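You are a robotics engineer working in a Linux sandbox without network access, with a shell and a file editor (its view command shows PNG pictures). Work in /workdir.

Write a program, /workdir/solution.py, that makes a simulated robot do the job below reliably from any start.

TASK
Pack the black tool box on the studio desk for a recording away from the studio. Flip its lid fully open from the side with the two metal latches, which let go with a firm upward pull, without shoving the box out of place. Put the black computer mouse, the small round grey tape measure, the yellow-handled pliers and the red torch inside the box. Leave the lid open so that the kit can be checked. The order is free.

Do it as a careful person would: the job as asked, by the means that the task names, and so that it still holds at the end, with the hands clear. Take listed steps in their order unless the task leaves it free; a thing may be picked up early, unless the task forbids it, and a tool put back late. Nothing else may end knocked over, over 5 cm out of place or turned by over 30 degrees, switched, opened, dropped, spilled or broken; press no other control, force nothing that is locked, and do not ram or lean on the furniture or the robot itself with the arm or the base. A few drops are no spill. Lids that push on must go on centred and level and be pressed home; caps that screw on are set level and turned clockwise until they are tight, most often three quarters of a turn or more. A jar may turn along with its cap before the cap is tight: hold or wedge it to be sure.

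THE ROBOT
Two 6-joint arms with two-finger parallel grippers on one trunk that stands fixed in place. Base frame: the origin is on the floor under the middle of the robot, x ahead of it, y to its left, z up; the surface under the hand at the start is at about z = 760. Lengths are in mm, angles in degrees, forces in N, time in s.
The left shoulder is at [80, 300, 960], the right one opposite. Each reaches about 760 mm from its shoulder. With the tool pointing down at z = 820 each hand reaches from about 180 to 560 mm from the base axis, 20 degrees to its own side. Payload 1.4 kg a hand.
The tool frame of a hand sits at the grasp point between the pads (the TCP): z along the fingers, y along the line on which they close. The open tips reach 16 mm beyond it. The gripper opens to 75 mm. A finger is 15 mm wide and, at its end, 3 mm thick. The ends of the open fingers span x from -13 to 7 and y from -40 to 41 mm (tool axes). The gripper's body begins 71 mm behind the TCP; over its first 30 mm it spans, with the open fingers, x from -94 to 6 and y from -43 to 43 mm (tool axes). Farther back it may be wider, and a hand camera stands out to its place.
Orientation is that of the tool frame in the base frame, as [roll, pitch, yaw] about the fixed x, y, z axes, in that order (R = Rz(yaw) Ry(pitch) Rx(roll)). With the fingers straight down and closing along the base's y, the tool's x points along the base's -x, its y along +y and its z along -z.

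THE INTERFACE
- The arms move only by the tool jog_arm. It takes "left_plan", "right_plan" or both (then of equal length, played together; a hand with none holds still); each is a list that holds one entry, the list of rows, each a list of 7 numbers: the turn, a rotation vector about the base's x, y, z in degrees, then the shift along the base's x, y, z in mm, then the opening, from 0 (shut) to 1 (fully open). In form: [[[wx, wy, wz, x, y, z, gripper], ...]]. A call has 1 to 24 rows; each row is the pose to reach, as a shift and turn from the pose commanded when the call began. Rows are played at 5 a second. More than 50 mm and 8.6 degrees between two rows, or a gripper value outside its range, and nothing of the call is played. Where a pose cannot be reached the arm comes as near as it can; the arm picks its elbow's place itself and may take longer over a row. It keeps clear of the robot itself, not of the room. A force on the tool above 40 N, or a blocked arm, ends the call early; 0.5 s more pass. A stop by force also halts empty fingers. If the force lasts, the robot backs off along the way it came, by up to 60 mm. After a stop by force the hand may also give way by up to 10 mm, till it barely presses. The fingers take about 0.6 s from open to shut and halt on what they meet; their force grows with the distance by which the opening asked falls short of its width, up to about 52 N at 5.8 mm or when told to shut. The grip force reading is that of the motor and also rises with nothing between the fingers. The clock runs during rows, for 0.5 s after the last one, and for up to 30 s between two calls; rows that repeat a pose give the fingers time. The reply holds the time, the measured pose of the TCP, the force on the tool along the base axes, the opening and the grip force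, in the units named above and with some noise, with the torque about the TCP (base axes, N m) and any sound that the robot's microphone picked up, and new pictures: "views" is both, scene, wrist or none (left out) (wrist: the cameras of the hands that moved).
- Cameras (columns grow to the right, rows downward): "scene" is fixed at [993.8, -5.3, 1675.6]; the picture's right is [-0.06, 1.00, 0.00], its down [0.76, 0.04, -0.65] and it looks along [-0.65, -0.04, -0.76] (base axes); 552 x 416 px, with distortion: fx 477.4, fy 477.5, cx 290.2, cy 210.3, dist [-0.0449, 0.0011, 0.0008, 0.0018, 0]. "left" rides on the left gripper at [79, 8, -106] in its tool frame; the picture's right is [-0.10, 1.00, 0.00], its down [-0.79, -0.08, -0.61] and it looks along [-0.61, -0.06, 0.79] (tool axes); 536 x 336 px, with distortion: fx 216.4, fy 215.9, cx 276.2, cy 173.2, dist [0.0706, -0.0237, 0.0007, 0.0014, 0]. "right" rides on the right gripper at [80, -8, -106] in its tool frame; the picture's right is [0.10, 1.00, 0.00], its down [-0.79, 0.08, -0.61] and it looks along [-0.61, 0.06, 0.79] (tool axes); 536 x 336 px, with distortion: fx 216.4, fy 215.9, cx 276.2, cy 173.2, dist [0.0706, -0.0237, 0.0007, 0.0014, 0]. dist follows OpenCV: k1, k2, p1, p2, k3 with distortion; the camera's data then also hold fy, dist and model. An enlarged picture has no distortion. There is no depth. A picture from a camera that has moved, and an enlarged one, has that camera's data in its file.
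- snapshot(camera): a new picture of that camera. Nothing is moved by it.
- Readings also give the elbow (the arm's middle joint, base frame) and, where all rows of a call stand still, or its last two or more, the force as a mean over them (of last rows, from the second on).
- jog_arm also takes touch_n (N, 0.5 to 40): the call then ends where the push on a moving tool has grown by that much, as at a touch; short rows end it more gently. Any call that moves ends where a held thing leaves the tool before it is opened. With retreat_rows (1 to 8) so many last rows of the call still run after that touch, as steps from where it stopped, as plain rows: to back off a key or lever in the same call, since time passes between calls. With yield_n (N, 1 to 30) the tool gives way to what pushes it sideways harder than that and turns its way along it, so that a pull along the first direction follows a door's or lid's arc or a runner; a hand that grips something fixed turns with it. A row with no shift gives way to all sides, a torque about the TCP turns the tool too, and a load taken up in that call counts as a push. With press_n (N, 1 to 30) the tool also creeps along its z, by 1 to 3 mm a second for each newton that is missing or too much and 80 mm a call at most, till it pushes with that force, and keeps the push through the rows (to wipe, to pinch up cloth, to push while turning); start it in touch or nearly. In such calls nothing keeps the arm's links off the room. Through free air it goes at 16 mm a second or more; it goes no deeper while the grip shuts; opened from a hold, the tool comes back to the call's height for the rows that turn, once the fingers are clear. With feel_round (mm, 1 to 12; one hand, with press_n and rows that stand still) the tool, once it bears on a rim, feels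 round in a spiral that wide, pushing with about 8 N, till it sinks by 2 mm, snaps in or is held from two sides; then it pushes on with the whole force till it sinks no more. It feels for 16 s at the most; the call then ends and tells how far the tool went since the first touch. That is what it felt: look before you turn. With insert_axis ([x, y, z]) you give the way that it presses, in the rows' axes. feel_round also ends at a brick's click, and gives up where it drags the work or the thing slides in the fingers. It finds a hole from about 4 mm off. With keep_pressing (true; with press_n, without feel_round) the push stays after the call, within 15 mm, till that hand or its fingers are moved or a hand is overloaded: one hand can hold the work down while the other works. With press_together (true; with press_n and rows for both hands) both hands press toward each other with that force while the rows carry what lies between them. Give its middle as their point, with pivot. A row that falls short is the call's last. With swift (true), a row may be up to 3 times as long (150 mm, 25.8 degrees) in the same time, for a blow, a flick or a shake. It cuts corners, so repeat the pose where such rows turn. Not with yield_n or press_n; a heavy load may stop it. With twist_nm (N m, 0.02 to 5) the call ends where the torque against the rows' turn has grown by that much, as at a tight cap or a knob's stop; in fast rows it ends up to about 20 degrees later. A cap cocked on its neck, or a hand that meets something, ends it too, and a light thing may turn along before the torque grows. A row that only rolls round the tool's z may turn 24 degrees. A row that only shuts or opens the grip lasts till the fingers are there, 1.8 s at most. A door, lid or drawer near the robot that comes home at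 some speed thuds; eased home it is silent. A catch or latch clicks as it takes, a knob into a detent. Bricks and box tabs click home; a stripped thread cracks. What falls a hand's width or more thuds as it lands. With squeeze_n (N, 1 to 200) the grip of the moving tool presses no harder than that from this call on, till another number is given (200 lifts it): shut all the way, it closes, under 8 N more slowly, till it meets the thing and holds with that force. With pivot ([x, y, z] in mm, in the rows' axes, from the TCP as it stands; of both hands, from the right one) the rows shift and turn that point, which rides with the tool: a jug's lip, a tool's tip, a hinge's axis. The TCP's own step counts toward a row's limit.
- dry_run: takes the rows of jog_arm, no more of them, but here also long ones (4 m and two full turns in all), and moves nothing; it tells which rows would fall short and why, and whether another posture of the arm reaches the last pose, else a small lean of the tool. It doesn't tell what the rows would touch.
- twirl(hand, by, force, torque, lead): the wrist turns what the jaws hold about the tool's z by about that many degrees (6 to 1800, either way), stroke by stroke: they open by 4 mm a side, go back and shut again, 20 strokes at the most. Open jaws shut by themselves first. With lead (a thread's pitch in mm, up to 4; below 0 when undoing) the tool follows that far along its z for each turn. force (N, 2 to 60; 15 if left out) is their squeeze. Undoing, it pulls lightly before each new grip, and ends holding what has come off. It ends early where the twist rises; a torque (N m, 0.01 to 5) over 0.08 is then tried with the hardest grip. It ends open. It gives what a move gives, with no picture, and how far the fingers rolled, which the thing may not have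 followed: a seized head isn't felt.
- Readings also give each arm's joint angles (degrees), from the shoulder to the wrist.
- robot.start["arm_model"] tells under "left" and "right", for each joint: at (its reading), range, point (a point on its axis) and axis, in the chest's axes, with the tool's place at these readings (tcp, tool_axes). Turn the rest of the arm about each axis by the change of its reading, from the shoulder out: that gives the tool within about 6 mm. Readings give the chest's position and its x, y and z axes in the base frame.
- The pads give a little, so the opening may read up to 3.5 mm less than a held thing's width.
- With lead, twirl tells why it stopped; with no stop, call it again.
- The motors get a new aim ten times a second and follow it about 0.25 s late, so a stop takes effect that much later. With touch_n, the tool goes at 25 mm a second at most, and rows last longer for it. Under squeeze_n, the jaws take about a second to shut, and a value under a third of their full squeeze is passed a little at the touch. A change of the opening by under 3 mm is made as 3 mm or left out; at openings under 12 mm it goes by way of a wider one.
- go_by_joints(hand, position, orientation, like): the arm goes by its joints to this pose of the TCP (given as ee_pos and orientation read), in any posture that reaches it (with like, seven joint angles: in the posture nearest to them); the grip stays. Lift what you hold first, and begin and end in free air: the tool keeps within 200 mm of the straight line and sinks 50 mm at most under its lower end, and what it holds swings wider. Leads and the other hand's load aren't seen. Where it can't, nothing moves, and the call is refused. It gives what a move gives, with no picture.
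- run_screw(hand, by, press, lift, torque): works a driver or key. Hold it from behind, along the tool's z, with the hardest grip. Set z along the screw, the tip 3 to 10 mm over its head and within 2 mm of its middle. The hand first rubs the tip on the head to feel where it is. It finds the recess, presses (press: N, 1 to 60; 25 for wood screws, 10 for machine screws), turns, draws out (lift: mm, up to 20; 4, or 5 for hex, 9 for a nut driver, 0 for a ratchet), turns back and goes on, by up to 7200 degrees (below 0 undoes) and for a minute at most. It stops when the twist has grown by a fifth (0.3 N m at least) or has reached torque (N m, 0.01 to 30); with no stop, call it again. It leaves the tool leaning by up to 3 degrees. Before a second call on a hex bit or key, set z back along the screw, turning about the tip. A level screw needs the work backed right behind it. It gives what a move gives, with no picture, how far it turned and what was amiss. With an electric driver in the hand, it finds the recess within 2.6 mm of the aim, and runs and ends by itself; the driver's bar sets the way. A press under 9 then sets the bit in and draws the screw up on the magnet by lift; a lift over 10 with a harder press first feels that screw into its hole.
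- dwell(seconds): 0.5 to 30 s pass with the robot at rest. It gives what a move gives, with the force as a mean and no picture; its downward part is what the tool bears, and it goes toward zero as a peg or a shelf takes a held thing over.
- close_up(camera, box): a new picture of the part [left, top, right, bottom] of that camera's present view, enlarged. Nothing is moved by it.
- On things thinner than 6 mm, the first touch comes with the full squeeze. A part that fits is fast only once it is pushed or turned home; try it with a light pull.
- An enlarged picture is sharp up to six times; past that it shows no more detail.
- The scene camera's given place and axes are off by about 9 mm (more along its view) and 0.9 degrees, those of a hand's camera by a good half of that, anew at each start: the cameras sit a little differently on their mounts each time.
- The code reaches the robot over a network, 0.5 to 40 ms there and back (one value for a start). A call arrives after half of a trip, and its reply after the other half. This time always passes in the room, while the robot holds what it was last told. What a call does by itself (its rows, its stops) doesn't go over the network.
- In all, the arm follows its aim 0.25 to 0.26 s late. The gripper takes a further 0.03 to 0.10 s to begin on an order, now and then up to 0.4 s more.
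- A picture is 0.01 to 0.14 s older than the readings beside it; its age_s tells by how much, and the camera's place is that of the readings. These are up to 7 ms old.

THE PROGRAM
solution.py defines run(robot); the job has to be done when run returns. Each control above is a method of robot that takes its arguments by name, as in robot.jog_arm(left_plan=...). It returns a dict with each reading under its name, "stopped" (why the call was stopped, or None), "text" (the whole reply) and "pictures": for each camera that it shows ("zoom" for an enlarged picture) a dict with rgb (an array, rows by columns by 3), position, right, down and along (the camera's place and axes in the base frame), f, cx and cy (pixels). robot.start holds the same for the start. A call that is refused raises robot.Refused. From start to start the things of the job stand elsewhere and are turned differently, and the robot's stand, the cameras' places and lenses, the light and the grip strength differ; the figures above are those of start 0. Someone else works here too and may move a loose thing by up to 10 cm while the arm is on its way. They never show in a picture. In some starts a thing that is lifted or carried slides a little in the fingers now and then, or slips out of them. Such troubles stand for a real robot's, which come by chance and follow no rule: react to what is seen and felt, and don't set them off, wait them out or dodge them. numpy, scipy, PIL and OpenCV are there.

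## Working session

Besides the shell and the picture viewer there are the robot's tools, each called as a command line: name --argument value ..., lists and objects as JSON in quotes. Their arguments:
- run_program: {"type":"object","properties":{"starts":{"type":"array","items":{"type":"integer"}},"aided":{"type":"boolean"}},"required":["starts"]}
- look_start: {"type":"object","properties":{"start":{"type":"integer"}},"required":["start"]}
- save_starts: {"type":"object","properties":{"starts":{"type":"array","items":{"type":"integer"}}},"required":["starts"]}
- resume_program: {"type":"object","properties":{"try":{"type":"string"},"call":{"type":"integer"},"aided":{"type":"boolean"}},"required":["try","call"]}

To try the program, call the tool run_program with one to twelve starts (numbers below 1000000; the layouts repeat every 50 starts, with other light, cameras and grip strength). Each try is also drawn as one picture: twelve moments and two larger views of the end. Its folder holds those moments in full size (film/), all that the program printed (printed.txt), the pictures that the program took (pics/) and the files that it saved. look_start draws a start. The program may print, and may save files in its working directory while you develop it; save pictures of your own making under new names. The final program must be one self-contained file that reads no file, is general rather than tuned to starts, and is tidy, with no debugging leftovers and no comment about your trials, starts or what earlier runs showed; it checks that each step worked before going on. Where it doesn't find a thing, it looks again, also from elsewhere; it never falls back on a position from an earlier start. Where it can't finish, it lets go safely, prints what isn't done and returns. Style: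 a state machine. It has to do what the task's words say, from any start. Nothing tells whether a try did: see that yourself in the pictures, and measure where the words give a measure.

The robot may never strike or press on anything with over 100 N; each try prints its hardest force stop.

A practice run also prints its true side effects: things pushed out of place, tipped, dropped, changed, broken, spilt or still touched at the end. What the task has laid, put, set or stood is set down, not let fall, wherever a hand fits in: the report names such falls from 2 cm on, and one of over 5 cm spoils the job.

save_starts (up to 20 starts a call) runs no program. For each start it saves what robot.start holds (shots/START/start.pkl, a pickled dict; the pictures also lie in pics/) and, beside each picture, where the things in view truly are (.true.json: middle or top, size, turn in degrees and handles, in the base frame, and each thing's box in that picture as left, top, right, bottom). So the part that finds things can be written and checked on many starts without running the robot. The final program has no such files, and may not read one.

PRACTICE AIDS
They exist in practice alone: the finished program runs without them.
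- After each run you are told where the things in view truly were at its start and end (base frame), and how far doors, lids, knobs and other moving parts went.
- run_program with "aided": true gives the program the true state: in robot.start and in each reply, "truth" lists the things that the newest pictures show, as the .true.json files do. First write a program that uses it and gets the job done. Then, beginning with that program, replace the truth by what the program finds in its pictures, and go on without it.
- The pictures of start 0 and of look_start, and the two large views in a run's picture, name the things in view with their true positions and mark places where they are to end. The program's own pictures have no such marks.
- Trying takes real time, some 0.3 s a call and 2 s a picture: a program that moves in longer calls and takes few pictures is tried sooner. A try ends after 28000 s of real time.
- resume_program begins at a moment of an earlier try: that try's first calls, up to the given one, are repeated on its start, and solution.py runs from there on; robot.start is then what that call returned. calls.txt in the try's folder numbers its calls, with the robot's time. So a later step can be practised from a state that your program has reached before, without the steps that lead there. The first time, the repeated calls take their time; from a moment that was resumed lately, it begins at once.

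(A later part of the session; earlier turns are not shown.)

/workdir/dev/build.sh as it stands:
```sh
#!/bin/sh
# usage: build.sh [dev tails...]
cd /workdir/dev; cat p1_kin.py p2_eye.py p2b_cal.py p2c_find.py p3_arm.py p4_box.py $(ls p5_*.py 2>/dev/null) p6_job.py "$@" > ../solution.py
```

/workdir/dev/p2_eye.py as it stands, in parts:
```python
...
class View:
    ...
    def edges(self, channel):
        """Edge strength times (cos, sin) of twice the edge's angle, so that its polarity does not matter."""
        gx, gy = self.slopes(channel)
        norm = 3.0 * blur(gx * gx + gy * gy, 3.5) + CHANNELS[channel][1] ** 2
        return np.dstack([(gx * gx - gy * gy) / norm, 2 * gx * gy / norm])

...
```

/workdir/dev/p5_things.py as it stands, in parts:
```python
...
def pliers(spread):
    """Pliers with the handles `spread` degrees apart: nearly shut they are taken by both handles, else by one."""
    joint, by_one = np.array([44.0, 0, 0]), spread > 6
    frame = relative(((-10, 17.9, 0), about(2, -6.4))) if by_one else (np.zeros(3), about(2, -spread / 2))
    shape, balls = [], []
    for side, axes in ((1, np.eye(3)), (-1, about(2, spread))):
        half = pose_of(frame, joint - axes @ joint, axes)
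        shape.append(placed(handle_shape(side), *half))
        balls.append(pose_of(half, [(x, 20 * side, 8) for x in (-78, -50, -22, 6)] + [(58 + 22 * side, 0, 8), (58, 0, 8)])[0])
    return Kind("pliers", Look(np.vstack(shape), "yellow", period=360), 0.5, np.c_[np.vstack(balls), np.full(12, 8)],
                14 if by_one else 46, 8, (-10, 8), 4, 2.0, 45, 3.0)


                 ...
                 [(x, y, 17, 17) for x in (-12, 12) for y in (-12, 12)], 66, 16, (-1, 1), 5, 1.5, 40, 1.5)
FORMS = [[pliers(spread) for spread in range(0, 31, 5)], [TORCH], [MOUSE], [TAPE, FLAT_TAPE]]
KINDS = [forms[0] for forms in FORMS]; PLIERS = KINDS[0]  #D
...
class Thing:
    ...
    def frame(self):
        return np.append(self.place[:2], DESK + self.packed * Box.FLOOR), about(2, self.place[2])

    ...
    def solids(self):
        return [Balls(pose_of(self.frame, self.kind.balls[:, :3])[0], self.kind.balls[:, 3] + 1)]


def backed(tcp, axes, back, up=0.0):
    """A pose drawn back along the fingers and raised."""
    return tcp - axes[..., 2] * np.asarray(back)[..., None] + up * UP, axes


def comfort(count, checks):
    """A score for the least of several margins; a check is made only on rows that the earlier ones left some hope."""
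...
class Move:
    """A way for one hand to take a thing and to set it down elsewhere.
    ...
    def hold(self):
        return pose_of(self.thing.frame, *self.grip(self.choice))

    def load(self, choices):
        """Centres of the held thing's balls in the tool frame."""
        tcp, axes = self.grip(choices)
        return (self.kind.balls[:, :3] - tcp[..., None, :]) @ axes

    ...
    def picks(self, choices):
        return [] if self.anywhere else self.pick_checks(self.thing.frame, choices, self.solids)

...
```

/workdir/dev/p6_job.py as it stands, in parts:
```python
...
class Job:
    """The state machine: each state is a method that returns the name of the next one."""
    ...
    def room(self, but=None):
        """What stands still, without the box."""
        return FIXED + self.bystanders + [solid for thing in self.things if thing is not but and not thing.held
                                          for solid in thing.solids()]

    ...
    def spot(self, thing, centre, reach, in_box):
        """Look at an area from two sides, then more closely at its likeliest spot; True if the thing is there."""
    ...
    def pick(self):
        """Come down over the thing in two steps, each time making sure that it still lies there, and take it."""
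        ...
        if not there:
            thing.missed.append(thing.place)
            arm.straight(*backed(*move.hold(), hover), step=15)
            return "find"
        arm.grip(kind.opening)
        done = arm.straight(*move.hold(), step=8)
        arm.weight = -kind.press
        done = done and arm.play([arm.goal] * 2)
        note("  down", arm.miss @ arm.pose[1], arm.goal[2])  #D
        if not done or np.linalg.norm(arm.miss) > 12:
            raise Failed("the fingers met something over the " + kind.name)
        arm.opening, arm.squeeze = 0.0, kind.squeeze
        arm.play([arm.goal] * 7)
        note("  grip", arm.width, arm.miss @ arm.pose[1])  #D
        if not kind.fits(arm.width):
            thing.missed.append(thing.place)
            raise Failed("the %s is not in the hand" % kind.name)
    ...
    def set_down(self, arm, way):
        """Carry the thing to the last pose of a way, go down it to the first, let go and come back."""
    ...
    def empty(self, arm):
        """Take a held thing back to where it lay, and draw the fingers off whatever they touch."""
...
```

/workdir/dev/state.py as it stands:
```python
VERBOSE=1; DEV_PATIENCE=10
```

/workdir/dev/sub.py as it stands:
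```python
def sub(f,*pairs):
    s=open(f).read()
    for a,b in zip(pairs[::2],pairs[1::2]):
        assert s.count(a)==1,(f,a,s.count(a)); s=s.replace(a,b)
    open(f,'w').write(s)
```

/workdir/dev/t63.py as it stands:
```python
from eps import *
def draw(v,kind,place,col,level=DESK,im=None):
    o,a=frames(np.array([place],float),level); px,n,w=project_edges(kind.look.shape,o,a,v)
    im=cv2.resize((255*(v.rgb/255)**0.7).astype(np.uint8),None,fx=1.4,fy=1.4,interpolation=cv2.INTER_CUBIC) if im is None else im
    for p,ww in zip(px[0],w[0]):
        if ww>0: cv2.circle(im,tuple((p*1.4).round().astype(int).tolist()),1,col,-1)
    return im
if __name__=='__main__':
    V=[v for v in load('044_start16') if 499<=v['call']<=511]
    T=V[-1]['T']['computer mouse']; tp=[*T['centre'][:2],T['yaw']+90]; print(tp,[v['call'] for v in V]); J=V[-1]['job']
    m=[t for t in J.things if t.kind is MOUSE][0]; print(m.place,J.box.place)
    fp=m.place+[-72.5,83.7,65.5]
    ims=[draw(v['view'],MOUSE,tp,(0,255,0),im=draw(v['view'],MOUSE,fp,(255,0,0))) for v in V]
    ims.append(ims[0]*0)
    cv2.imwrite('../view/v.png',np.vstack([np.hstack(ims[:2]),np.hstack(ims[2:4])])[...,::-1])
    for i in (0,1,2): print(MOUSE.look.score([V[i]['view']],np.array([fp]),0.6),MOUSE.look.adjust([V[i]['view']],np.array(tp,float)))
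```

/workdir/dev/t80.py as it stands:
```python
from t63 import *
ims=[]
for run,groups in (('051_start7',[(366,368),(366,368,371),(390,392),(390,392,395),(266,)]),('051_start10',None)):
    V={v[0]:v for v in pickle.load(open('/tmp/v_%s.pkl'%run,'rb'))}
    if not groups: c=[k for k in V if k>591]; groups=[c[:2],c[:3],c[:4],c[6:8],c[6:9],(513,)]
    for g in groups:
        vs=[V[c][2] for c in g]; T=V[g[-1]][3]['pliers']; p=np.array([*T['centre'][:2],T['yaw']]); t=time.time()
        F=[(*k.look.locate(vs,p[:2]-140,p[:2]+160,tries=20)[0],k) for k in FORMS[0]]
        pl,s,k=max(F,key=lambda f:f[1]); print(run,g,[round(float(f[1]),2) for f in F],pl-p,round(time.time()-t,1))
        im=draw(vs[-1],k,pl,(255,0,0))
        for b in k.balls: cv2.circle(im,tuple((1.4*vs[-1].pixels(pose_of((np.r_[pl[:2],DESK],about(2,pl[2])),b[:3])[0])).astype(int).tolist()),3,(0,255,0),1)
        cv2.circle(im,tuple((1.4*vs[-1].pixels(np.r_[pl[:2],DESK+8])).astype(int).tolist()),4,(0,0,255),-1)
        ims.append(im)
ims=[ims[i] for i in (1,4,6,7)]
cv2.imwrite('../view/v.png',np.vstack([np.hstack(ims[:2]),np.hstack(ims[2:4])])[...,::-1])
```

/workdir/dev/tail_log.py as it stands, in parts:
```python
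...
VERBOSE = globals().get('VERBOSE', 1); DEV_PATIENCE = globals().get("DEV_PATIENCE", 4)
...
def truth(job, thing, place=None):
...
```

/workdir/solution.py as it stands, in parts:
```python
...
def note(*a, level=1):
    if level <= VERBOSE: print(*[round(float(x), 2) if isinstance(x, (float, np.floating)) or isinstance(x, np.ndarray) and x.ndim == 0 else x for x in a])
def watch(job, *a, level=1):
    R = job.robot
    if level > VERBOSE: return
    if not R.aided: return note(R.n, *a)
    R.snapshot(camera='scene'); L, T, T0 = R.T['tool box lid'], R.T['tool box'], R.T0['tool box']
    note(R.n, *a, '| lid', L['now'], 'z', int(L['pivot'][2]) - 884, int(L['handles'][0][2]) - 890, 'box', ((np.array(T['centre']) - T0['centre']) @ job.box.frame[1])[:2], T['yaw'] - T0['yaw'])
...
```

View /workdir/view/v.png

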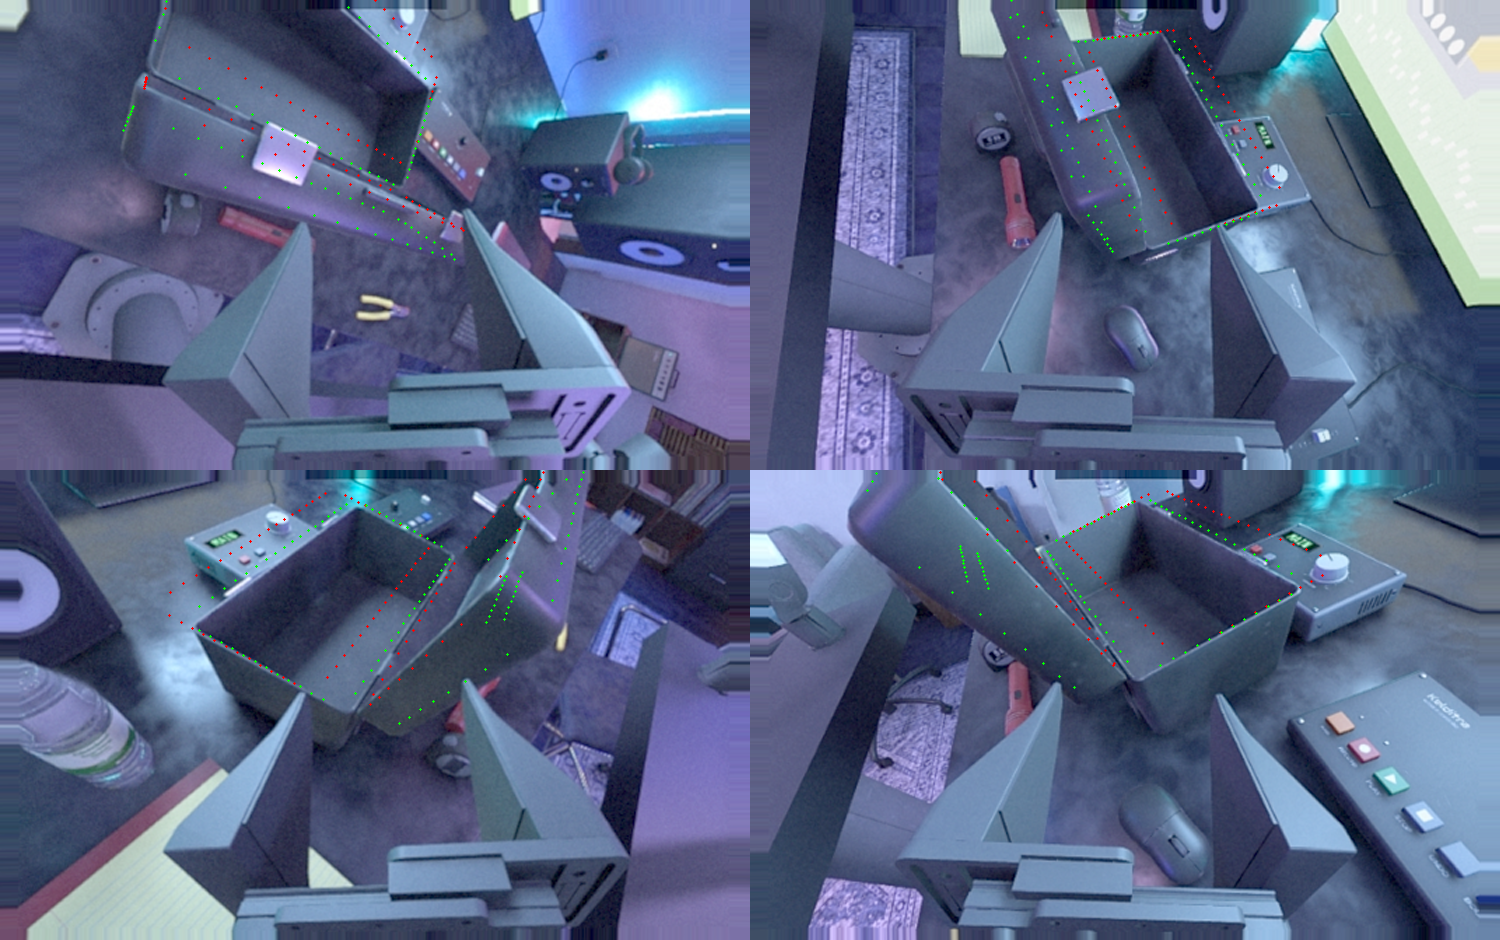

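```bash
cd /workdir/dev; export OMP_NUM_THREADS=1 OPENBLAS_NUM_THREADS=1; sed -i 's/relative(((-10, 17.9, 0), about/relative((np.array([-10, 17.9, 0]), about/' p5_things.py; python3 t80.py
```

```text
051_start7 (366, 368) [0.36, 0.34, 0.34, 0.37, 0.41, 0.58, 0.52] [ 20.  -39.9 327.6] 1.1
051_start7 (366, 368, 371) [0.38, 0.38, 0.41, 0.44, 0.44, 0.68, 0.62] [ 19.  -40.8 326.7] 1.6
051_start7 (390, 392) [0.33, 0.38, 0.41, 0.42, 0.41, 0.58, 0.58] [ 17.3 -39.  328.6] 1.2
051_start7 (390, 392, 395) [0.38, 0.38, 0.41, 0.41, 0.46, 0.63, 0.66] [ 19.8 -41.9 325.4] 1.7
051_start7 (266,) [0.56, 0.39, 0.38, 0.38, 0.34, 0.35, 0.31] [ -8.9  -1.5 358.5] 0.7
051_start10 [593, 595] [0.36, 0.38, 0.4, 0.44, 0.52, 0.69, 0.44] [ 26.1  29.  329.3] 1.2
051_start10 [593, 595, 598] [0.39, 0.4, 0.43, 0.48, 0.56, 0.75, 0.49] [ 25.1  28.8 328.3] 1.7
051_start10 [593, 595, 598, 601] [0.4, 0.41, 0.43, 0.48, 0.55, 0.76, 0.51] [ 24.8  29.4 328.4] 2.3
051_start10 [609, 612] [0.0, 0.0, 0.0, 0.0, 0.0, 0.0, 0.0] [-140. -140.   53.] 0.2
051_start10 [609, 612, 616] [0.36, 0.39, 0.44, 0.4, 0.51, 0.64, 0.45] [ 24.4  27.9 329.5] 0.8
051_start10 (513,) [0.61, 0.42, 0.41, 0.37, 0.32, 0.37, 0.34] [ -5.4   2.3 360.6] 0.7
```

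View /workdir/view/v.png

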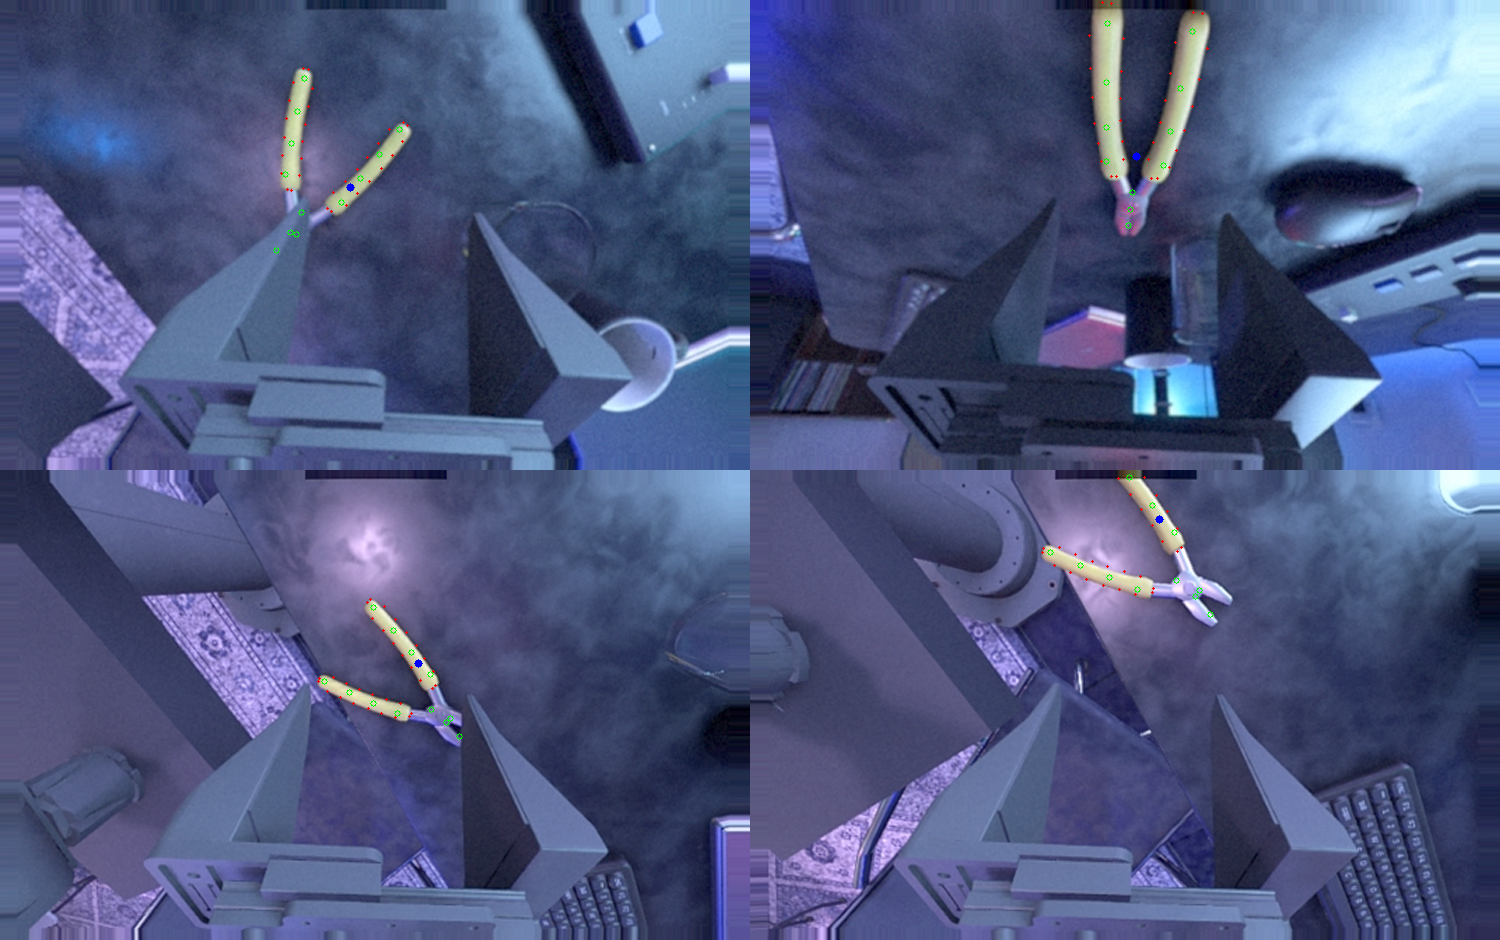

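```bash
cd /workdir/dev; export OMP_NUM_THREADS=1 OPENBLAS_NUM_THREADS=1; python3 - <<'E'
from sub import sub
sub('p5_things.py','[(58 + 22 * side, 0, 8), (58, 0, 8)]','[(46 + 11 * side, 0, 8), (80, 0, 8)]','range(0, 31, 5)','np.linspace(0, 26, 7)')
E
cat > final.sh <<'E'
#!/bin/sh
cd /workdir/dev; cat p0_head.py p1_kin.py p2_eye.py p2b_cal.py p2c_find.py p3_arm.py p4_box.py p5_things.py p6_job.py | grep -v '#D$' > ../solution.py
python3 -m py_compile ../solution.py && grep -n 'note(\|watch(\|truth\|#D' ../solution.py; wc -l ../solution.py
E
chmod +x final.sh
cat > p0_head.py <<'E'
"""Open the tool box and pack the mouse, the tape measure, the pliers and the torch into it.

The hand cameras calibrate the arms and find everything by its edges. `Job` is the state machine:
survey, unlatch, open_lid, then pick, put and check for each thing, and finish; `choose` selects
the next step, `find` looks for a thing that is not where it was, and `recover` follows a failure.
Lengths are in mm, angles in degrees and forces in N, all in the robot's base frame.
"""

E
cat mkck.py; python3 mkck.py 051_start7 | tail -12; python3 mkck.py 051_start10 | tail -8
```

```text
# usage: mkck.py RUN | RUN:INDEX ... -> dev/state.py ; prints the calls to resume from
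import sys,pickle,zlib,base64
out=[]
for a in sys.argv[1:]:
    run,*i=a.split(':'); ck=pickle.load(open('/workdir/runs/'+run+'/ckpt.pkl','rb'))
    if not i: print(run,[(i,c[0],c[1]) for i,c in enumerate(ck)]); continue
    n,s,b,*t=ck[int(i[0])]; t=t[0] if t else pickle.load(open('/workdir/runs/'+run+'/log.pkl','rb'))[1][n-1][2]['t']
    r=pickle.load(open('/workdir/runs/'+run+'/log.pkl','rb')); r=[e[2] for e in r[1] if abs(e[2].get('t',-9)-t)<0.06 and 'left_ee_pos' in e[2]] or [r[0]]; t=[t]+list(r[-1]['left_ee_pos'])+list(r[-1]['right_ee_pos'])
    out.append((t,base64.b85encode(zlib.compress(b)).decode(),n)); print('resume',run,'call',n,s,t)
if out: open('/workdir/dev/state.py','w').write('\nSTATES=%r\n'%out)
051_start7 [(0, 0, 'survey'), (1, 48, 'choose'), (2, 48, 'choose'), (3, 48, 'choose'), (4, 48, 'choose'), (5, 48, 'choose'), (6, 48, 'unlatch'), (7, 71, 'recover'), (8, 83, 'choose'), (9, 84, 'unlatch'), (10, 136, 'recover'), (11, 147, 'choose'), (12, 148, 'unlatch'), (13, 178, 'choose'), (14, 179, 'open_lid'), (15, 215, 'choose'), (16, 216, 'choose'), (17, 217, 'choose'), (18, 218, 'choose'), (19, 219, 'pick'), (20, 235, 'put'), (21, 252, 'check'), (22, 262, 'choose'), (23, 263, 'pick'), (24, 272, 'recover'), (25, 280, 'choose'), (26, 281, 'pick'), (27, 293, 'put'), (28, 307, 'check'), (29, 313, 'choose'), (30, 314, 'pick'), (31, 326, 'put'), (32, 341, 'check'), (33, 350, 'choose'), (34, 351, 'pick'), (35, 357, 'find'), (36, 363, 'choose'), (37, 364, 'find'), (38, 456, 'choose'), (39, 457, 'pick'), (40, 470, 'put'), (41, 486, 'check'), (42, 499, 'choose'), (43, 500, 'find'), (44, 591, 'choose'), (45, 592, 'finish'), (46, 608, 'done')]
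051_start10 [(0, 0, 'survey'), (1, 48, 'choose'), (2, 48, 'choose'), (3, 48, 'choose'), (4, 48, 'choose'), (5, 48, 'choose'), (6, 48, 'unlatch'), (7, 91, 'recover'), (8, 104, 'choose'), (9, 105, 'unlatch'), (10, 142, 'recover'), (11, 154, 'choose'), (12, 155, 'unlatch'), (13, 187, 'recover'), (14, 198, 'choose'), (15, 199, 'unlatch'), (16, 226, 'choose'), (17, 227, 'open_lid'), (18, 262, 'choose'), (19, 263, 'choose'), (20, 264, 'choose'), (21, 265, 'choose'), (22, 266, 'choose'), (23, 267, 'choose'), (24, 268, 'choose'), (25, 269, 'choose'), (26, 270, 'pick'), (27, 286, 'put'), (28, 288, 'recover'), (29, 313, 'choose'), (30, 314, 'choose'), (31, 315, 'choose'), (32, 316, 'choose'), (33, 317, 'find'), (34, 323, 'choose'), (35, 324, 'choose'), (36, 325, 'choose'), (37, 326, 'pick'), (38, 342, 'put'), (39, 357, 'recover'), (40, 360, 'recover'), (41, 386, 'choose'), (42, 387, 'pick'), (43, 403, 'put'), (44, 416, 'check'), (45, 422, 'choose'), (46, 423, 'pick'), (47, 437, 'put'), (48, 453, 'check'), (49, 460, 'choose'), (50, 461, 'pick'), (51, 478, 'put'), (52, 495, 'check'), (53, 508, 'choose'), (54, 509, 'pick'), (55, 520, 'recover'), (56, 537, 'choose'), (57, 538, 'find'), (58, 544, 'choose'), (59, 545, 'pick'), (60, 562, 'put'), (61, 583, 'check'), (62, 590, 'choose'), (63, 591, 'find'), (64, 679, 'choose'), (65, 680, 'finish'), (66, 688, 'done')]
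```

```bash
cd /workdir/dev; python3 mkck.py 051_start7:43 051_start10:63; echo "VERBOSE=1; DEV_PATIENCE=12" >> state.py; ./build.sh state.py tail_log.py
```

```text
resume 051_start7 call 500 find [1048.2, 469.2, 248.2, 944.0, 298.0, -437.2, 1092.9]
resume 051_start10 call 591 find [1255.8, 628.0, 235.0, 951.8, 299.2, -444.8, 1096.3]
```

resume_program --try "051_start7" --call 500 --aided true

```text
start 7: the program ran to its end; ended at 1274 s after 116 calls; force stops 1, the hardest at 40 N; side effects: computer mouse was let fall 2 cm into its place; tape measure was let fall 2 cm into its place; picture: runs/052_start7/film.png
truly, at the start (base frame, mm): tool box lid middle [575.0, -3.0, 927.0], turned to -0.0 degrees (shut 0.0, open 105.0); computer mouse middle [576.0, -388.0, 779.0], turned -54.0 degrees; tool box middle [574.0, -3.0, 821.0], turned 89.0 degrees; tape measure middle [341.0, 234.0, 793.0], turned -109.0 degrees; pliers middle [399.0, -444.0, 768.0], turned -61.0 degrees; torch middle [325.0, 7.0, 782.0], turned -124.0 degrees; notepad middle [430.0, 430.0, 764.0], turned -90.0 degrees; water bottle middle [640.0, 390.0, 866.0], turned -90.0 degrees; tumbler middle [540.0, -510.0, 806.0], turned -90.0 degrees; lid middle [640.0, 390.0, 970.0], turned -90.0 degrees; controller record key middle [720.0, -284.0, 794.0], slid to -0.0 (shut 0.0, open 3.0); controller play key middle [720.0, -318.0, 794.0], slid to -0.0 (shut 0.0, open 3.0); controller arm key middle [720.0, -250.0, 794.0], slid to -0.0 (shut 0.0, open 3.0); controller stop key middle [720.0, -352.0, 794.0], slid to -0.0 (shut 0.0, open 3.0); controller undo key middle [720.0, -386.0, 794.0], slid to -0.0 (shut 0.0, open 3.0); controller bounce key middle [720.0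, -420.0, 794.0], slid to -0.0 (shut 0.0, open 3.0)
truly, at the end (base frame, mm): tool box lid middle [396.0, 5.0, 977.0], turned to 105.0 degrees (shut 0.0, open 105.0); computer mouse middle [604.0, 103.0, 783.0], turned -1.0 degrees; tool box middle [571.0, 10.0, 821.0], turned 92.0 degrees; tape measure middle [560.0, -107.0, 797.0], turned -91.0 degrees; pliers middle [288.0, -258.0, 768.0], turned -36.0 degrees; torch middle [524.0, 115.0, 785.0], turned -66.0 degrees; notepad middle [430.0, 430.0, 764.0], turned -90.0 degrees; lid middle [640.0, 390.0, 970.0], turned -90.0 degrees; tumbler middle [540.0, -510.0, 806.0], turned -90.0 degrees; water bottle middle [640.0, 390.0, 866.0], turned -90.0 degrees; mug middle [570.0, -630.0, 807.0], turned -30.0 degrees
truly, parts that move: tool box lid turns from 0 (shut) to 105 (open) degrees: -0 at the start, -0 to 105 on the way, 105 at the end; controller record key slides from 0 (shut) to 3 (open) mm: -0 at the start, -0 to -0 on the way, -0 at the end; controller play key slides from 0 (shut) to 3 (open) mm: -0 at the start, -0 to -0 on the way, -0 at the end; controller arm key slides from 0 (shut) to 3 (open) mm: -0 at the start, -0 to -0 on the way, -0 at the end; controller stop key slides from 0 (shut) to 3 (open) mm: -0 at the start, -0 to -0 on the way, -0 at the end; controller undo key slides from 0 (shut) to 3 (open) mm: -0 at the start, -0 to -0 on the way, -0 at the end; controller bounce key slides from 0 (shut) to 3 (open) mm: -0 at the start, -0 to -0 on the way, -0 at the end; interface mute key slides from 0 (shut) to 3 (open) mm: -0 at the start, -0 to -0 on the way, -0 at the end
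== 500 find t 1048
  spot 2 False pliers [  49.7   46.5 -107.8] 0.62 true z [-2. 17.] tilt 1 [-21.   40.9  33.1]
pliers Staging right [   0.8   21.7   -0.    -0.9   90.   309.7 -246.7  -64.7] -20.36 fall 0.0
  hover [-7.3 -3.8 -2.4] 0.44 rival [0.4 0.1 0.5] 0.44 true z [-2. 17.] tilt 1 [-13.7  44.7  35.5]
  hover [1.5 2.  1.7] 0.35 rival [ 4.4  5.1 -1.5] 0.32 true z [-2. 17.] tilt 1 [-15.3  42.7  33.8]
  down [2.6 2.1 1.8] 115.51
  grip 15.1 [2.5 0.8 2.3]
  over 15.1 true z [65. 87.] tilt 2 
  set 15.1 [ 1.  -1.7  1.9] true z [-2. 19.] tilt 2 
  left true z [-2. 17.] tilt 1 [-14.7 -29.5  26.9]
  spot 2 False pliers [ -0.6   3.6 361.3] 0.68 true z [-2. 17.] tilt 1 [-14.1 -33.1  25.6]
pliers Packing left [ -0.2  36.8  -1.8  -2.5  81.  111.3 -48.2   8.5 -94.8  39.2  16.9] -13.72 fall 34.47
  hover [11.3 -9.2 -1.1] 0.52 rival [0.1 0.  0.1] 0.52 true z [-2. 17.] tilt 1 [-25.4 -24.   26.7]
  hover [ 1.5 -5.1 -1.5] 0.46 rival [-0.2  0.2 -0.1] 0.46 true z [-2. 17.] tilt 1 [-26.8 -18.9  28.2]
  down [ 0.   0.6 -0.5] 57.69
  grip 16.6 [ 0.3  1.2 -0.5]
  call 557 STOP row 8 (left hand): the held thing left the tool
pick: the pliers has slipped
== 557 recover t 1158
  slipped at [ 317.3 -239.3  812. ] 0.0 true z [-2. 17.] tilt 1 [-28.1 -11.4  28.4]
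  adrift left [0.2 0.4 2. ]
  adrift right [ 0.8  1.5 -1. ]
box fit [ 2.2  3.7 -0.3] 104.85 0.33 0.16
== 572 find t 1180
  spot 2 False pliers [-11.5  15.7 360.7] 0.67 true z [-2. 17.] tilt 1 [-15.5 -35.5  27.8]
pliers Packing left [  -0.6   34.     0.4   -5.6   71.5  116.7  -38.4   26.7 -107.7   30.2   24.7] -13.02 fall 33.27
  hover [ 3.2 -1.1  0.2] 0.49 rival [0.2 0.1 0.2] 0.49 true z [-2. 17.] tilt 1 [-18.7 -34.4  27.6]
  hover [-0.2 -1.9  0.7] 0.45 rival [-0.  -0.  -0.1] 0.45 true z [-2. 17.] tilt 1 [-18.5 -32.5  27. ]
  down [ 0.4 -0.1 -0.8] 66.03
  grip 13.2 [ 0.4 -2.1 -0.6]
  call 594 STOP row 6 (left hand): the held thing left the tool
pick: the pliers has slipped
== 594 recover t 1231
  slipped at [ 301.9 -215.8  816.5] 0.0 true z [-2. 17.] tilt 1 [-24.6 -23.5  28.3]
  adrift left [ 0.  -1.4 -0.5]
  adrift right [-0.6 -1.2 -1.3]
box fit [-2.9 -0.  -0.4] 103.78 0.32 0.16
== 608 finish t 1251
box fit [ 5.6  0.9 -0.4] 105.56 0.34 0.21
== 616 done t 1274
Not done: the pliers is not in the box.
```

```bash
cd /workdir/dev; export OMP_NUM_THREADS=1 OPENBLAS_NUM_THREADS=1; cat > t74.py <<'E'
import pickle,sys,numpy as np
np.set_printoptions(precision=1,suppress=True,linewidth=200)
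st,log=pickle.load(open('../runs/%s/log.pkl'%sys.argv[1],'rb')); base=pickle.load(open('../runs/%s/ckpt.pkl'%sys.argv[1],'rb'))[0][0]
name=sys.argv[4] if len(sys.argv)>4 else 'pliers'
for c in range(int(sys.argv[2]),int(sys.argv[3])):
    n,kw,r=log[c-1-base]
    if n!='jog_arm': print(c,n,kw); continue
    s='right' if 'right_plan' in kw else 'left'
    T=[(t['centre'],t['yaw'],t['tilt'],t['foot_top_z']) for t in r.get('truth',[]) if t['name']==name]
    print(c,s,kw.get('squeeze_n'), len(kw[s+'_plan'][0]), np.array(kw[s+'_plan'][0][-1]), *[r.get(s+k) for k in ('_ee_pos','_orientation','_force','_gripper_width','_grasp_force')], *T)
E
python3 t74.py 052_start7 513 523; python3 t74.py 052_start7 548 559; python3 t74.py 052_start7 586 596; ls ../runs/052_start7/pics | head -40
```

```text
513 right 28 1 [ 0.7 -0.2  0.  -0.6 -0.  -2.   1. ] [433.0, -403.7, 812.1] [-175.1, 22.7, -166.0] [-0.2, 0.5, 2.2] 74.9 0.0 ([419.0, -358.0, 768.0], -137.0, 1, [758.0, 777.0])
514 right 28 1 [-0.3  0.   1.   0.5  2.  -1.   1. ] [433.3, -402.7, 810.2] [-175.0, 22.7, -165.6] [3.6, 0.1, 1.0] 74.9 0.0 ([419.0, -358.0, 768.0], -137.0, 1, [758.0, 777.0])
515 snapshot {'camera': 'right'}
516 snapshot {'camera': 'scene'}
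517 right 28 3 [0.  0.  0.  0.  0.  0.  0.5] [433.1, -401.3, 809.3] [-175.2, 22.7, -165.2] [-1.3, 0.5, 1.1] 41.3 0.1 ([419.0, -358.0, 768.0], -137.0, 1, [758.0, 777.0])
518 right 28 5 [ -0.1  -0.6   0.9  15.6   2.1 -25.5   0.5] [444.1, -398.5, 782.4] [-175.1, 22.7, -164.4] [-3.6, 0.1, 1.0] 41.3 0.1 ([419.0, -358.0, 768.0], -137.0, 1, [758.0, 777.0])
519 right 28 2 [ 0.3  1.7 -0.  -7.8  1.6 -6.9  0.5] [443.0, -398.2, 780.0] [-175.4, 22.2, -164.5] [-2.9, 1.0, 3.8] 41.3 0.0 ([419.0, -358.0, 768.0], -137.0, 1, [758.0, 777.0])
520 right 45 7 [0. 0. 0. 0. 0. 0. 0.] [443.5, -399.4, 779.7] [-175.1, 22.1, -164.5] [-0.5, -0.5, 2.3] 15.1 46.1 ([419.0, -358.0, 768.0], -137.0, 1, [758.0, 777.0])
521 right 45 12 [ -0.8  -3.2  -0.2 -21.6 -11.4 101.3   0. ] [410.7, -406.6, 862.9] [-174.9, 21.8, -164.5] [0.6, 0.9, -6.1] 15.1 46.0 ([386.0, -363.0, 849.0], -137.0, 1, [839.0, 859.0])
522 snapshot {'camera': 'scene'}
548 snapshot {'camera': 'scene'}
549 left 28 8 [ -0.8   0.3  -1.5  24.3 -39.6 -38.2   1. ] [314.7, -225.5, 802.0] [-175.9, 36.7, 119.8] [-6.0, 12.2, 1.2] 74.4 0.1 ([296.0, -278.0, 768.0], -38.0, 1, [758.0, 777.0])
550 left 28 1 [ 0.  -0.  -0.   0.8 -0.9  0.9  1. ] [315.9, -226.3, 802.4] [-175.9, 36.7, 119.8] [-4.2, 7.0, 1.1] 74.4 0.0 ([296.0, -278.0, 768.0], -38.0, 1, [758.0, 777.0])
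551 snapshot {'camera': 'left'}
552 snapshot {'camera': 'scene'}
553 left 28 3 [0.  0.  0.  0.  0.  0.  0.5] [316.0, -226.2, 802.6] [-175.9, 36.7, 119.7] [-2.5, 2.9, 0.5] 39.6 0.0 ([296.0, -278.0, 768.0], -38.0, 1, [758.0, 777.0])
554 left 28 9 [  0.    0.   -0.8   7.4 -18.6 -24.5   0.5] [324.6, -245.6, 780.9] [-175.9, 36.6, 119.1] [-4.5, 6.1, 1.1] 39.6 0.2 ([296.0, -278.0, 768.0], -38.0, 1, [758.0, 777.0])
555 left 28 2 [  3.    1.4   0.   -5.9  12.1 -17.8   0.5] [324.2, -245.1, 779.6] [-176.0, 36.3, 118.9] [-3.0, 5.0, 4.4] 39.6 0.2 ([296.0, -278.0, 768.0], -38.0, 1, [758.0, 777.0])
556 left 45 7 [ 0. -0.  0.  0.  0.  0.  0.] [324.7, -244.6, 779.4] [-176.2, 36.1, 118.7] [-0.9, 3.2, 4.9] 16.6 36.6 ([298.0, -277.0, 768.0], -37.0, 1, [758.0, 777.0])
557 left 45 15 [ -5.6  -2.7   0.   -9.1  25.3 103.7   0. ] [320.4, -234.2, 810.4] [-176.2, 38.2, 118.7] [-2.4, 5.4, 0.1] 0.0 16.1 ([294.0, -268.0, 768.0], -37.0, 1, [758.0, 777.0])
558 left 45 3 [-2.2 -1.  -0.3  4.2 -6.1 17.   0. ] [322.3, -236.6, 814.4] [-176.1, 38.9, 118.8] [-0.2, -0.9, -2.0] 0.0 16.7 ([294.0, -268.0, 768.0], -37.0, 1, [758.0, 777.0])
586 left 45 1 [ 0.  -0.6  0.3 -1.2 -1.6  1.3  1. ] [305.5, -207.5, 803.9] [-178.5, 34.2, 118.0] [-1.1, 2.1, 0.2] 74.4 0.0 ([294.0, -268.0, 768.0], -37.0, 1, [758.0, 777.0])
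587 left 45 1 [-0.5 -0.5  0.2  0.   0.6  9.   1. ] [305.1, -207.1, 803.8] [-178.7, 34.2, 118.0] [4.0, -8.0, -2.1] 74.4 0.1 ([294.0, -268.0, 768.0], -37.0, 1, [758.0, 777.0])
588 snapshot {'camera': 'left'}
589 snapshot {'camera': 'scene'}
590 left 45 3 [0.  0.  0.  0.  0.  0.  0.5] [305.1, -206.9, 803.7] [-178.8, 34.2, 118.1] [0.8, -2.4, -1.2] 40.3 0.1 ([294.0, -268.0, 768.0], -37.0, 1, [758.0, 777.0])
591 left 45 7 [  1.1   0.5   0.3   6.4 -14.1 -34.9   0.5] [312.0, -221.5, 780.1] [-179.0, 34.1, 118.4] [-1.6, 6.5, 2.1] 40.3 0.0 ([294.0, -268.0, 768.0], -37.0, 1, [758.0, 777.0])
592 left 45 2 [  2.8   1.4  -0.   -5.6  11.5 -16.1   0.5] [312.1, -221.2, 779.4] [-178.9, 33.8, 118.4] [-0.7, 2.2, 4.4] 40.3 0.1 ([294.0, -268.0, 768.0], -37.0, 1, [758.0, 777.0])
593 left 45 7 [0. 0. 0. 0. 0. 0. 0.] [310.3, -222.2, 779.3] [-178.7, 33.6, 118.6] [0.0, -0.3, 5.5] 13.2 41.7 ([293.0, -269.0, 768.0], -38.0, 1, [758.0, 777.0])
594 left 45 11 [-5.2 -2.5  0.  -9.6 18.2 94.1  0. ] [306.1, -211.0, 816.3] [-178.6, 35.9, 118.9] [0.4, 0.1, 0.4] 0.0 15.5 ([288.0, -258.0, 768.0], -36.0, 1, [758.0, 777.0])
595 left 45 3 [-2.  -1.1  0.3  2.1 -6.6 15.3  0. ] [306.6, -213.4, 818.8] [-178.4, 36.6, 119.1] [0.9, -1.1, -2.5] 0.0 15.4 ([288.0, -258.0, 768.0], -36.0, 1, [758.0, 777.0])
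553_right.json
553_right.png
555_right.json
555_right.png
556_scene.json
556_scene.png
561_right.json
561_right.png
562_scene.json
562_scene.png
566_right.json
566_right.png
567_scene.json
567_scene.png
573_scene.json
573_scene.png
576_scene.json
576_scene.png
581_scene.json
581_scene.png
585_scene.json
585_scene.png
588_right.json
588_right.png
590_right.json
590_right.png
591_scene.json
591_scene.png
598_left.json
598_left.png
599_scene.json
599_scene.png
602_left.json
602_left.png
603_scene.json
603_scene.png
610_scene.json
610_scene.png
617_left.json
617_left.png
```

```bash
cd /workdir/runs; for d in 03[3-9]* 04* 05*; do awk -v d=$d '/^pliers (Packing|Staging)/{p=$0} /^(pliers|torch|mouse|tape measure) (Packing|Staging)/{cur=$1} /^  grip/{if(cur=="pliers"){g=$0; getline a; getline b; print d, substr(p,8,52), "|", substr(g,1,34), "|", substr(a,1,50), "|", substr(b,1,40)}}' $d/printed.txt; done
```

```text
037_start16 Packing right [  1.  -18.4   0.   -0.7  90.   34.  - |   grip 50.8 [-0.9 -1.   3.3] |   up 50.8 true z [ 80. 101.] tilt 2  | == 132 put t 274
044_start16 Packing right [  0.3 -10.6   0.3  -1.2  90.   39.4 - |   grip 50.8 [-2.2 -0.   3.4] |   up 50.8 true z [ 84. 104.] tilt 1  | == 461 put t 1059
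050_start4 Packing right [ -1.   17.3   0.4  -1.3  90.  -31.6 - |   grip 48.9 [ 1.8 -1.6  0.3] |   over 48.5 true z [129. 156.] tilt 4  |   set 48.5 [ 1.1 -0.6  9.4] true z [ 2. 
050_start7 Packing right [  -0.9    8.1    1.    -4.7   90.  -1 |   grip 50.4 [ 3.3 -3.3  3.8] |   call 211 STOP row 4 (right hand): the held thing | put: the right arm met something on its 
051_start10 Packing right [  -0.2   12.7   -3.6    2.5   72.5 -1 |   grip 13.1 [2.  0.6 2.7] | pick: the pliers is not in the hand | == 520 recover t 1113
051_start7 Packing right [  -0.5   19.9    3.    -0.7   81.4 -1 |   grip 0.0 [ 3.9 -1.6  2.6] | pick: the pliers is not in the hand | == 272 recover t 593
052_start7 Staging right [   0.8   21.7   -0.    -0.9   90.   3 |   grip 15.1 [2.5 0.8 2.3] |   over 15.1 true z [65. 87.] tilt 2  |   set 15.1 [ 1.  -1.7  1.9] true z [-2. 
052_start7 Packing left [ -0.2  36.8  -1.8  -2.5  81.  111.3 -4 |   grip 16.6 [ 0.3  1.2 -0.5] |   call 557 STOP row 8 (left hand): the held thing  | pick: the pliers has slipped
052_start7 Packing left [  -0.6   34.     0.4   -5.6   71.5  11 |   grip 13.2 [ 0.4 -2.1 -0.6] |   call 594 STOP row 6 (left hand): the held thing  | pick: the pliers has slipped
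```

```bash
cd /workdir/dev; export OMP_NUM_THREADS=1 OPENBLAS_NUM_THREADS=1; python3 mkck.py 052_start7; cat > x12.py <<'E'


def trial(job, side, tilt, press, squeeze, along=-2, peek=False):
    thing = job.thing = job.things[0]; thing.tries = 0; arm = job.arms[side]
    if not job.spot(thing, thing.place[:2], 120, False): return print('not seen')
    move = job.move = Move(thing, side, job.room(thing) + job.box.solids())
    C = np.array([[f, tilt, 0, along, h] for f in (-1, 1) for h in (80, 50)], float); v = comfort(4, move.picks(C)); move.choice = C[v.argmax()]
    print('TRIAL', side, move.choice, press, squeeze, 'value', v.max(), 'width', thing.kind.width)
    if v.max() < -20: return
    thing.kind.press, thing.kind.squeeze = press, squeeze
    try:
        if job.pick() == 'put':
            print('   OK', arm.width, truth(job, thing)); job.set_down(arm, [backed(*move.hold(), back) for back in (0, 22, move.choice[4])])
    except Failed as e:
        print('   FAIL', e); job.empty(arm)
def experiment(job):
    global VERBOSE
    for a in (('left', 36, 8, 45), ('left', 36, 3, 15), ('left', 25, 3, 45), ('right', 36, 3, 45), ('right', -20, 3, 45), ('right', 50, 3, 45), ('right', 50, 8, 45)):
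        trial(job, *a)
    raise SystemExit
Job.experiment = experiment
BEGIN = 'experiment'
E
sed -i 's|note("  down", arm.miss @ arm.pose\[1\], arm.goal\[2\])|note("  down", arm.miss @ arm.pose[1], "dz", arm.miss[2], arm.goal[2])|' p6_job.py
```

```text
052_start7 [(0, 500, 'find'), (1, 506, 'choose'), (2, 507, 'pick'), (3, 523, 'put'), (4, 535, 'check'), (5, 541, 'choose'), (6, 542, 'pick'), (7, 557, 'recover'), (8, 571, 'choose'), (9, 572, 'find'), (10, 579, 'choose'), (11, 580, 'pick'), (12, 594, 'recover'), (13, 607, 'choose'), (14, 608, 'finish'), (15, 616, 'done')]
```

```bash
cd /workdir/dev; python3 mkck.py 052_start7:9; echo "VERBOSE=1; DEV_PATIENCE=12" >> state.py; ./build.sh state.py tail_log.py x12.py
```

```text
resume 052_start7 call 572 find [1183.3, 359.9, 129.2, 1196.9, 312.7, -45.7, 1193.3]
```

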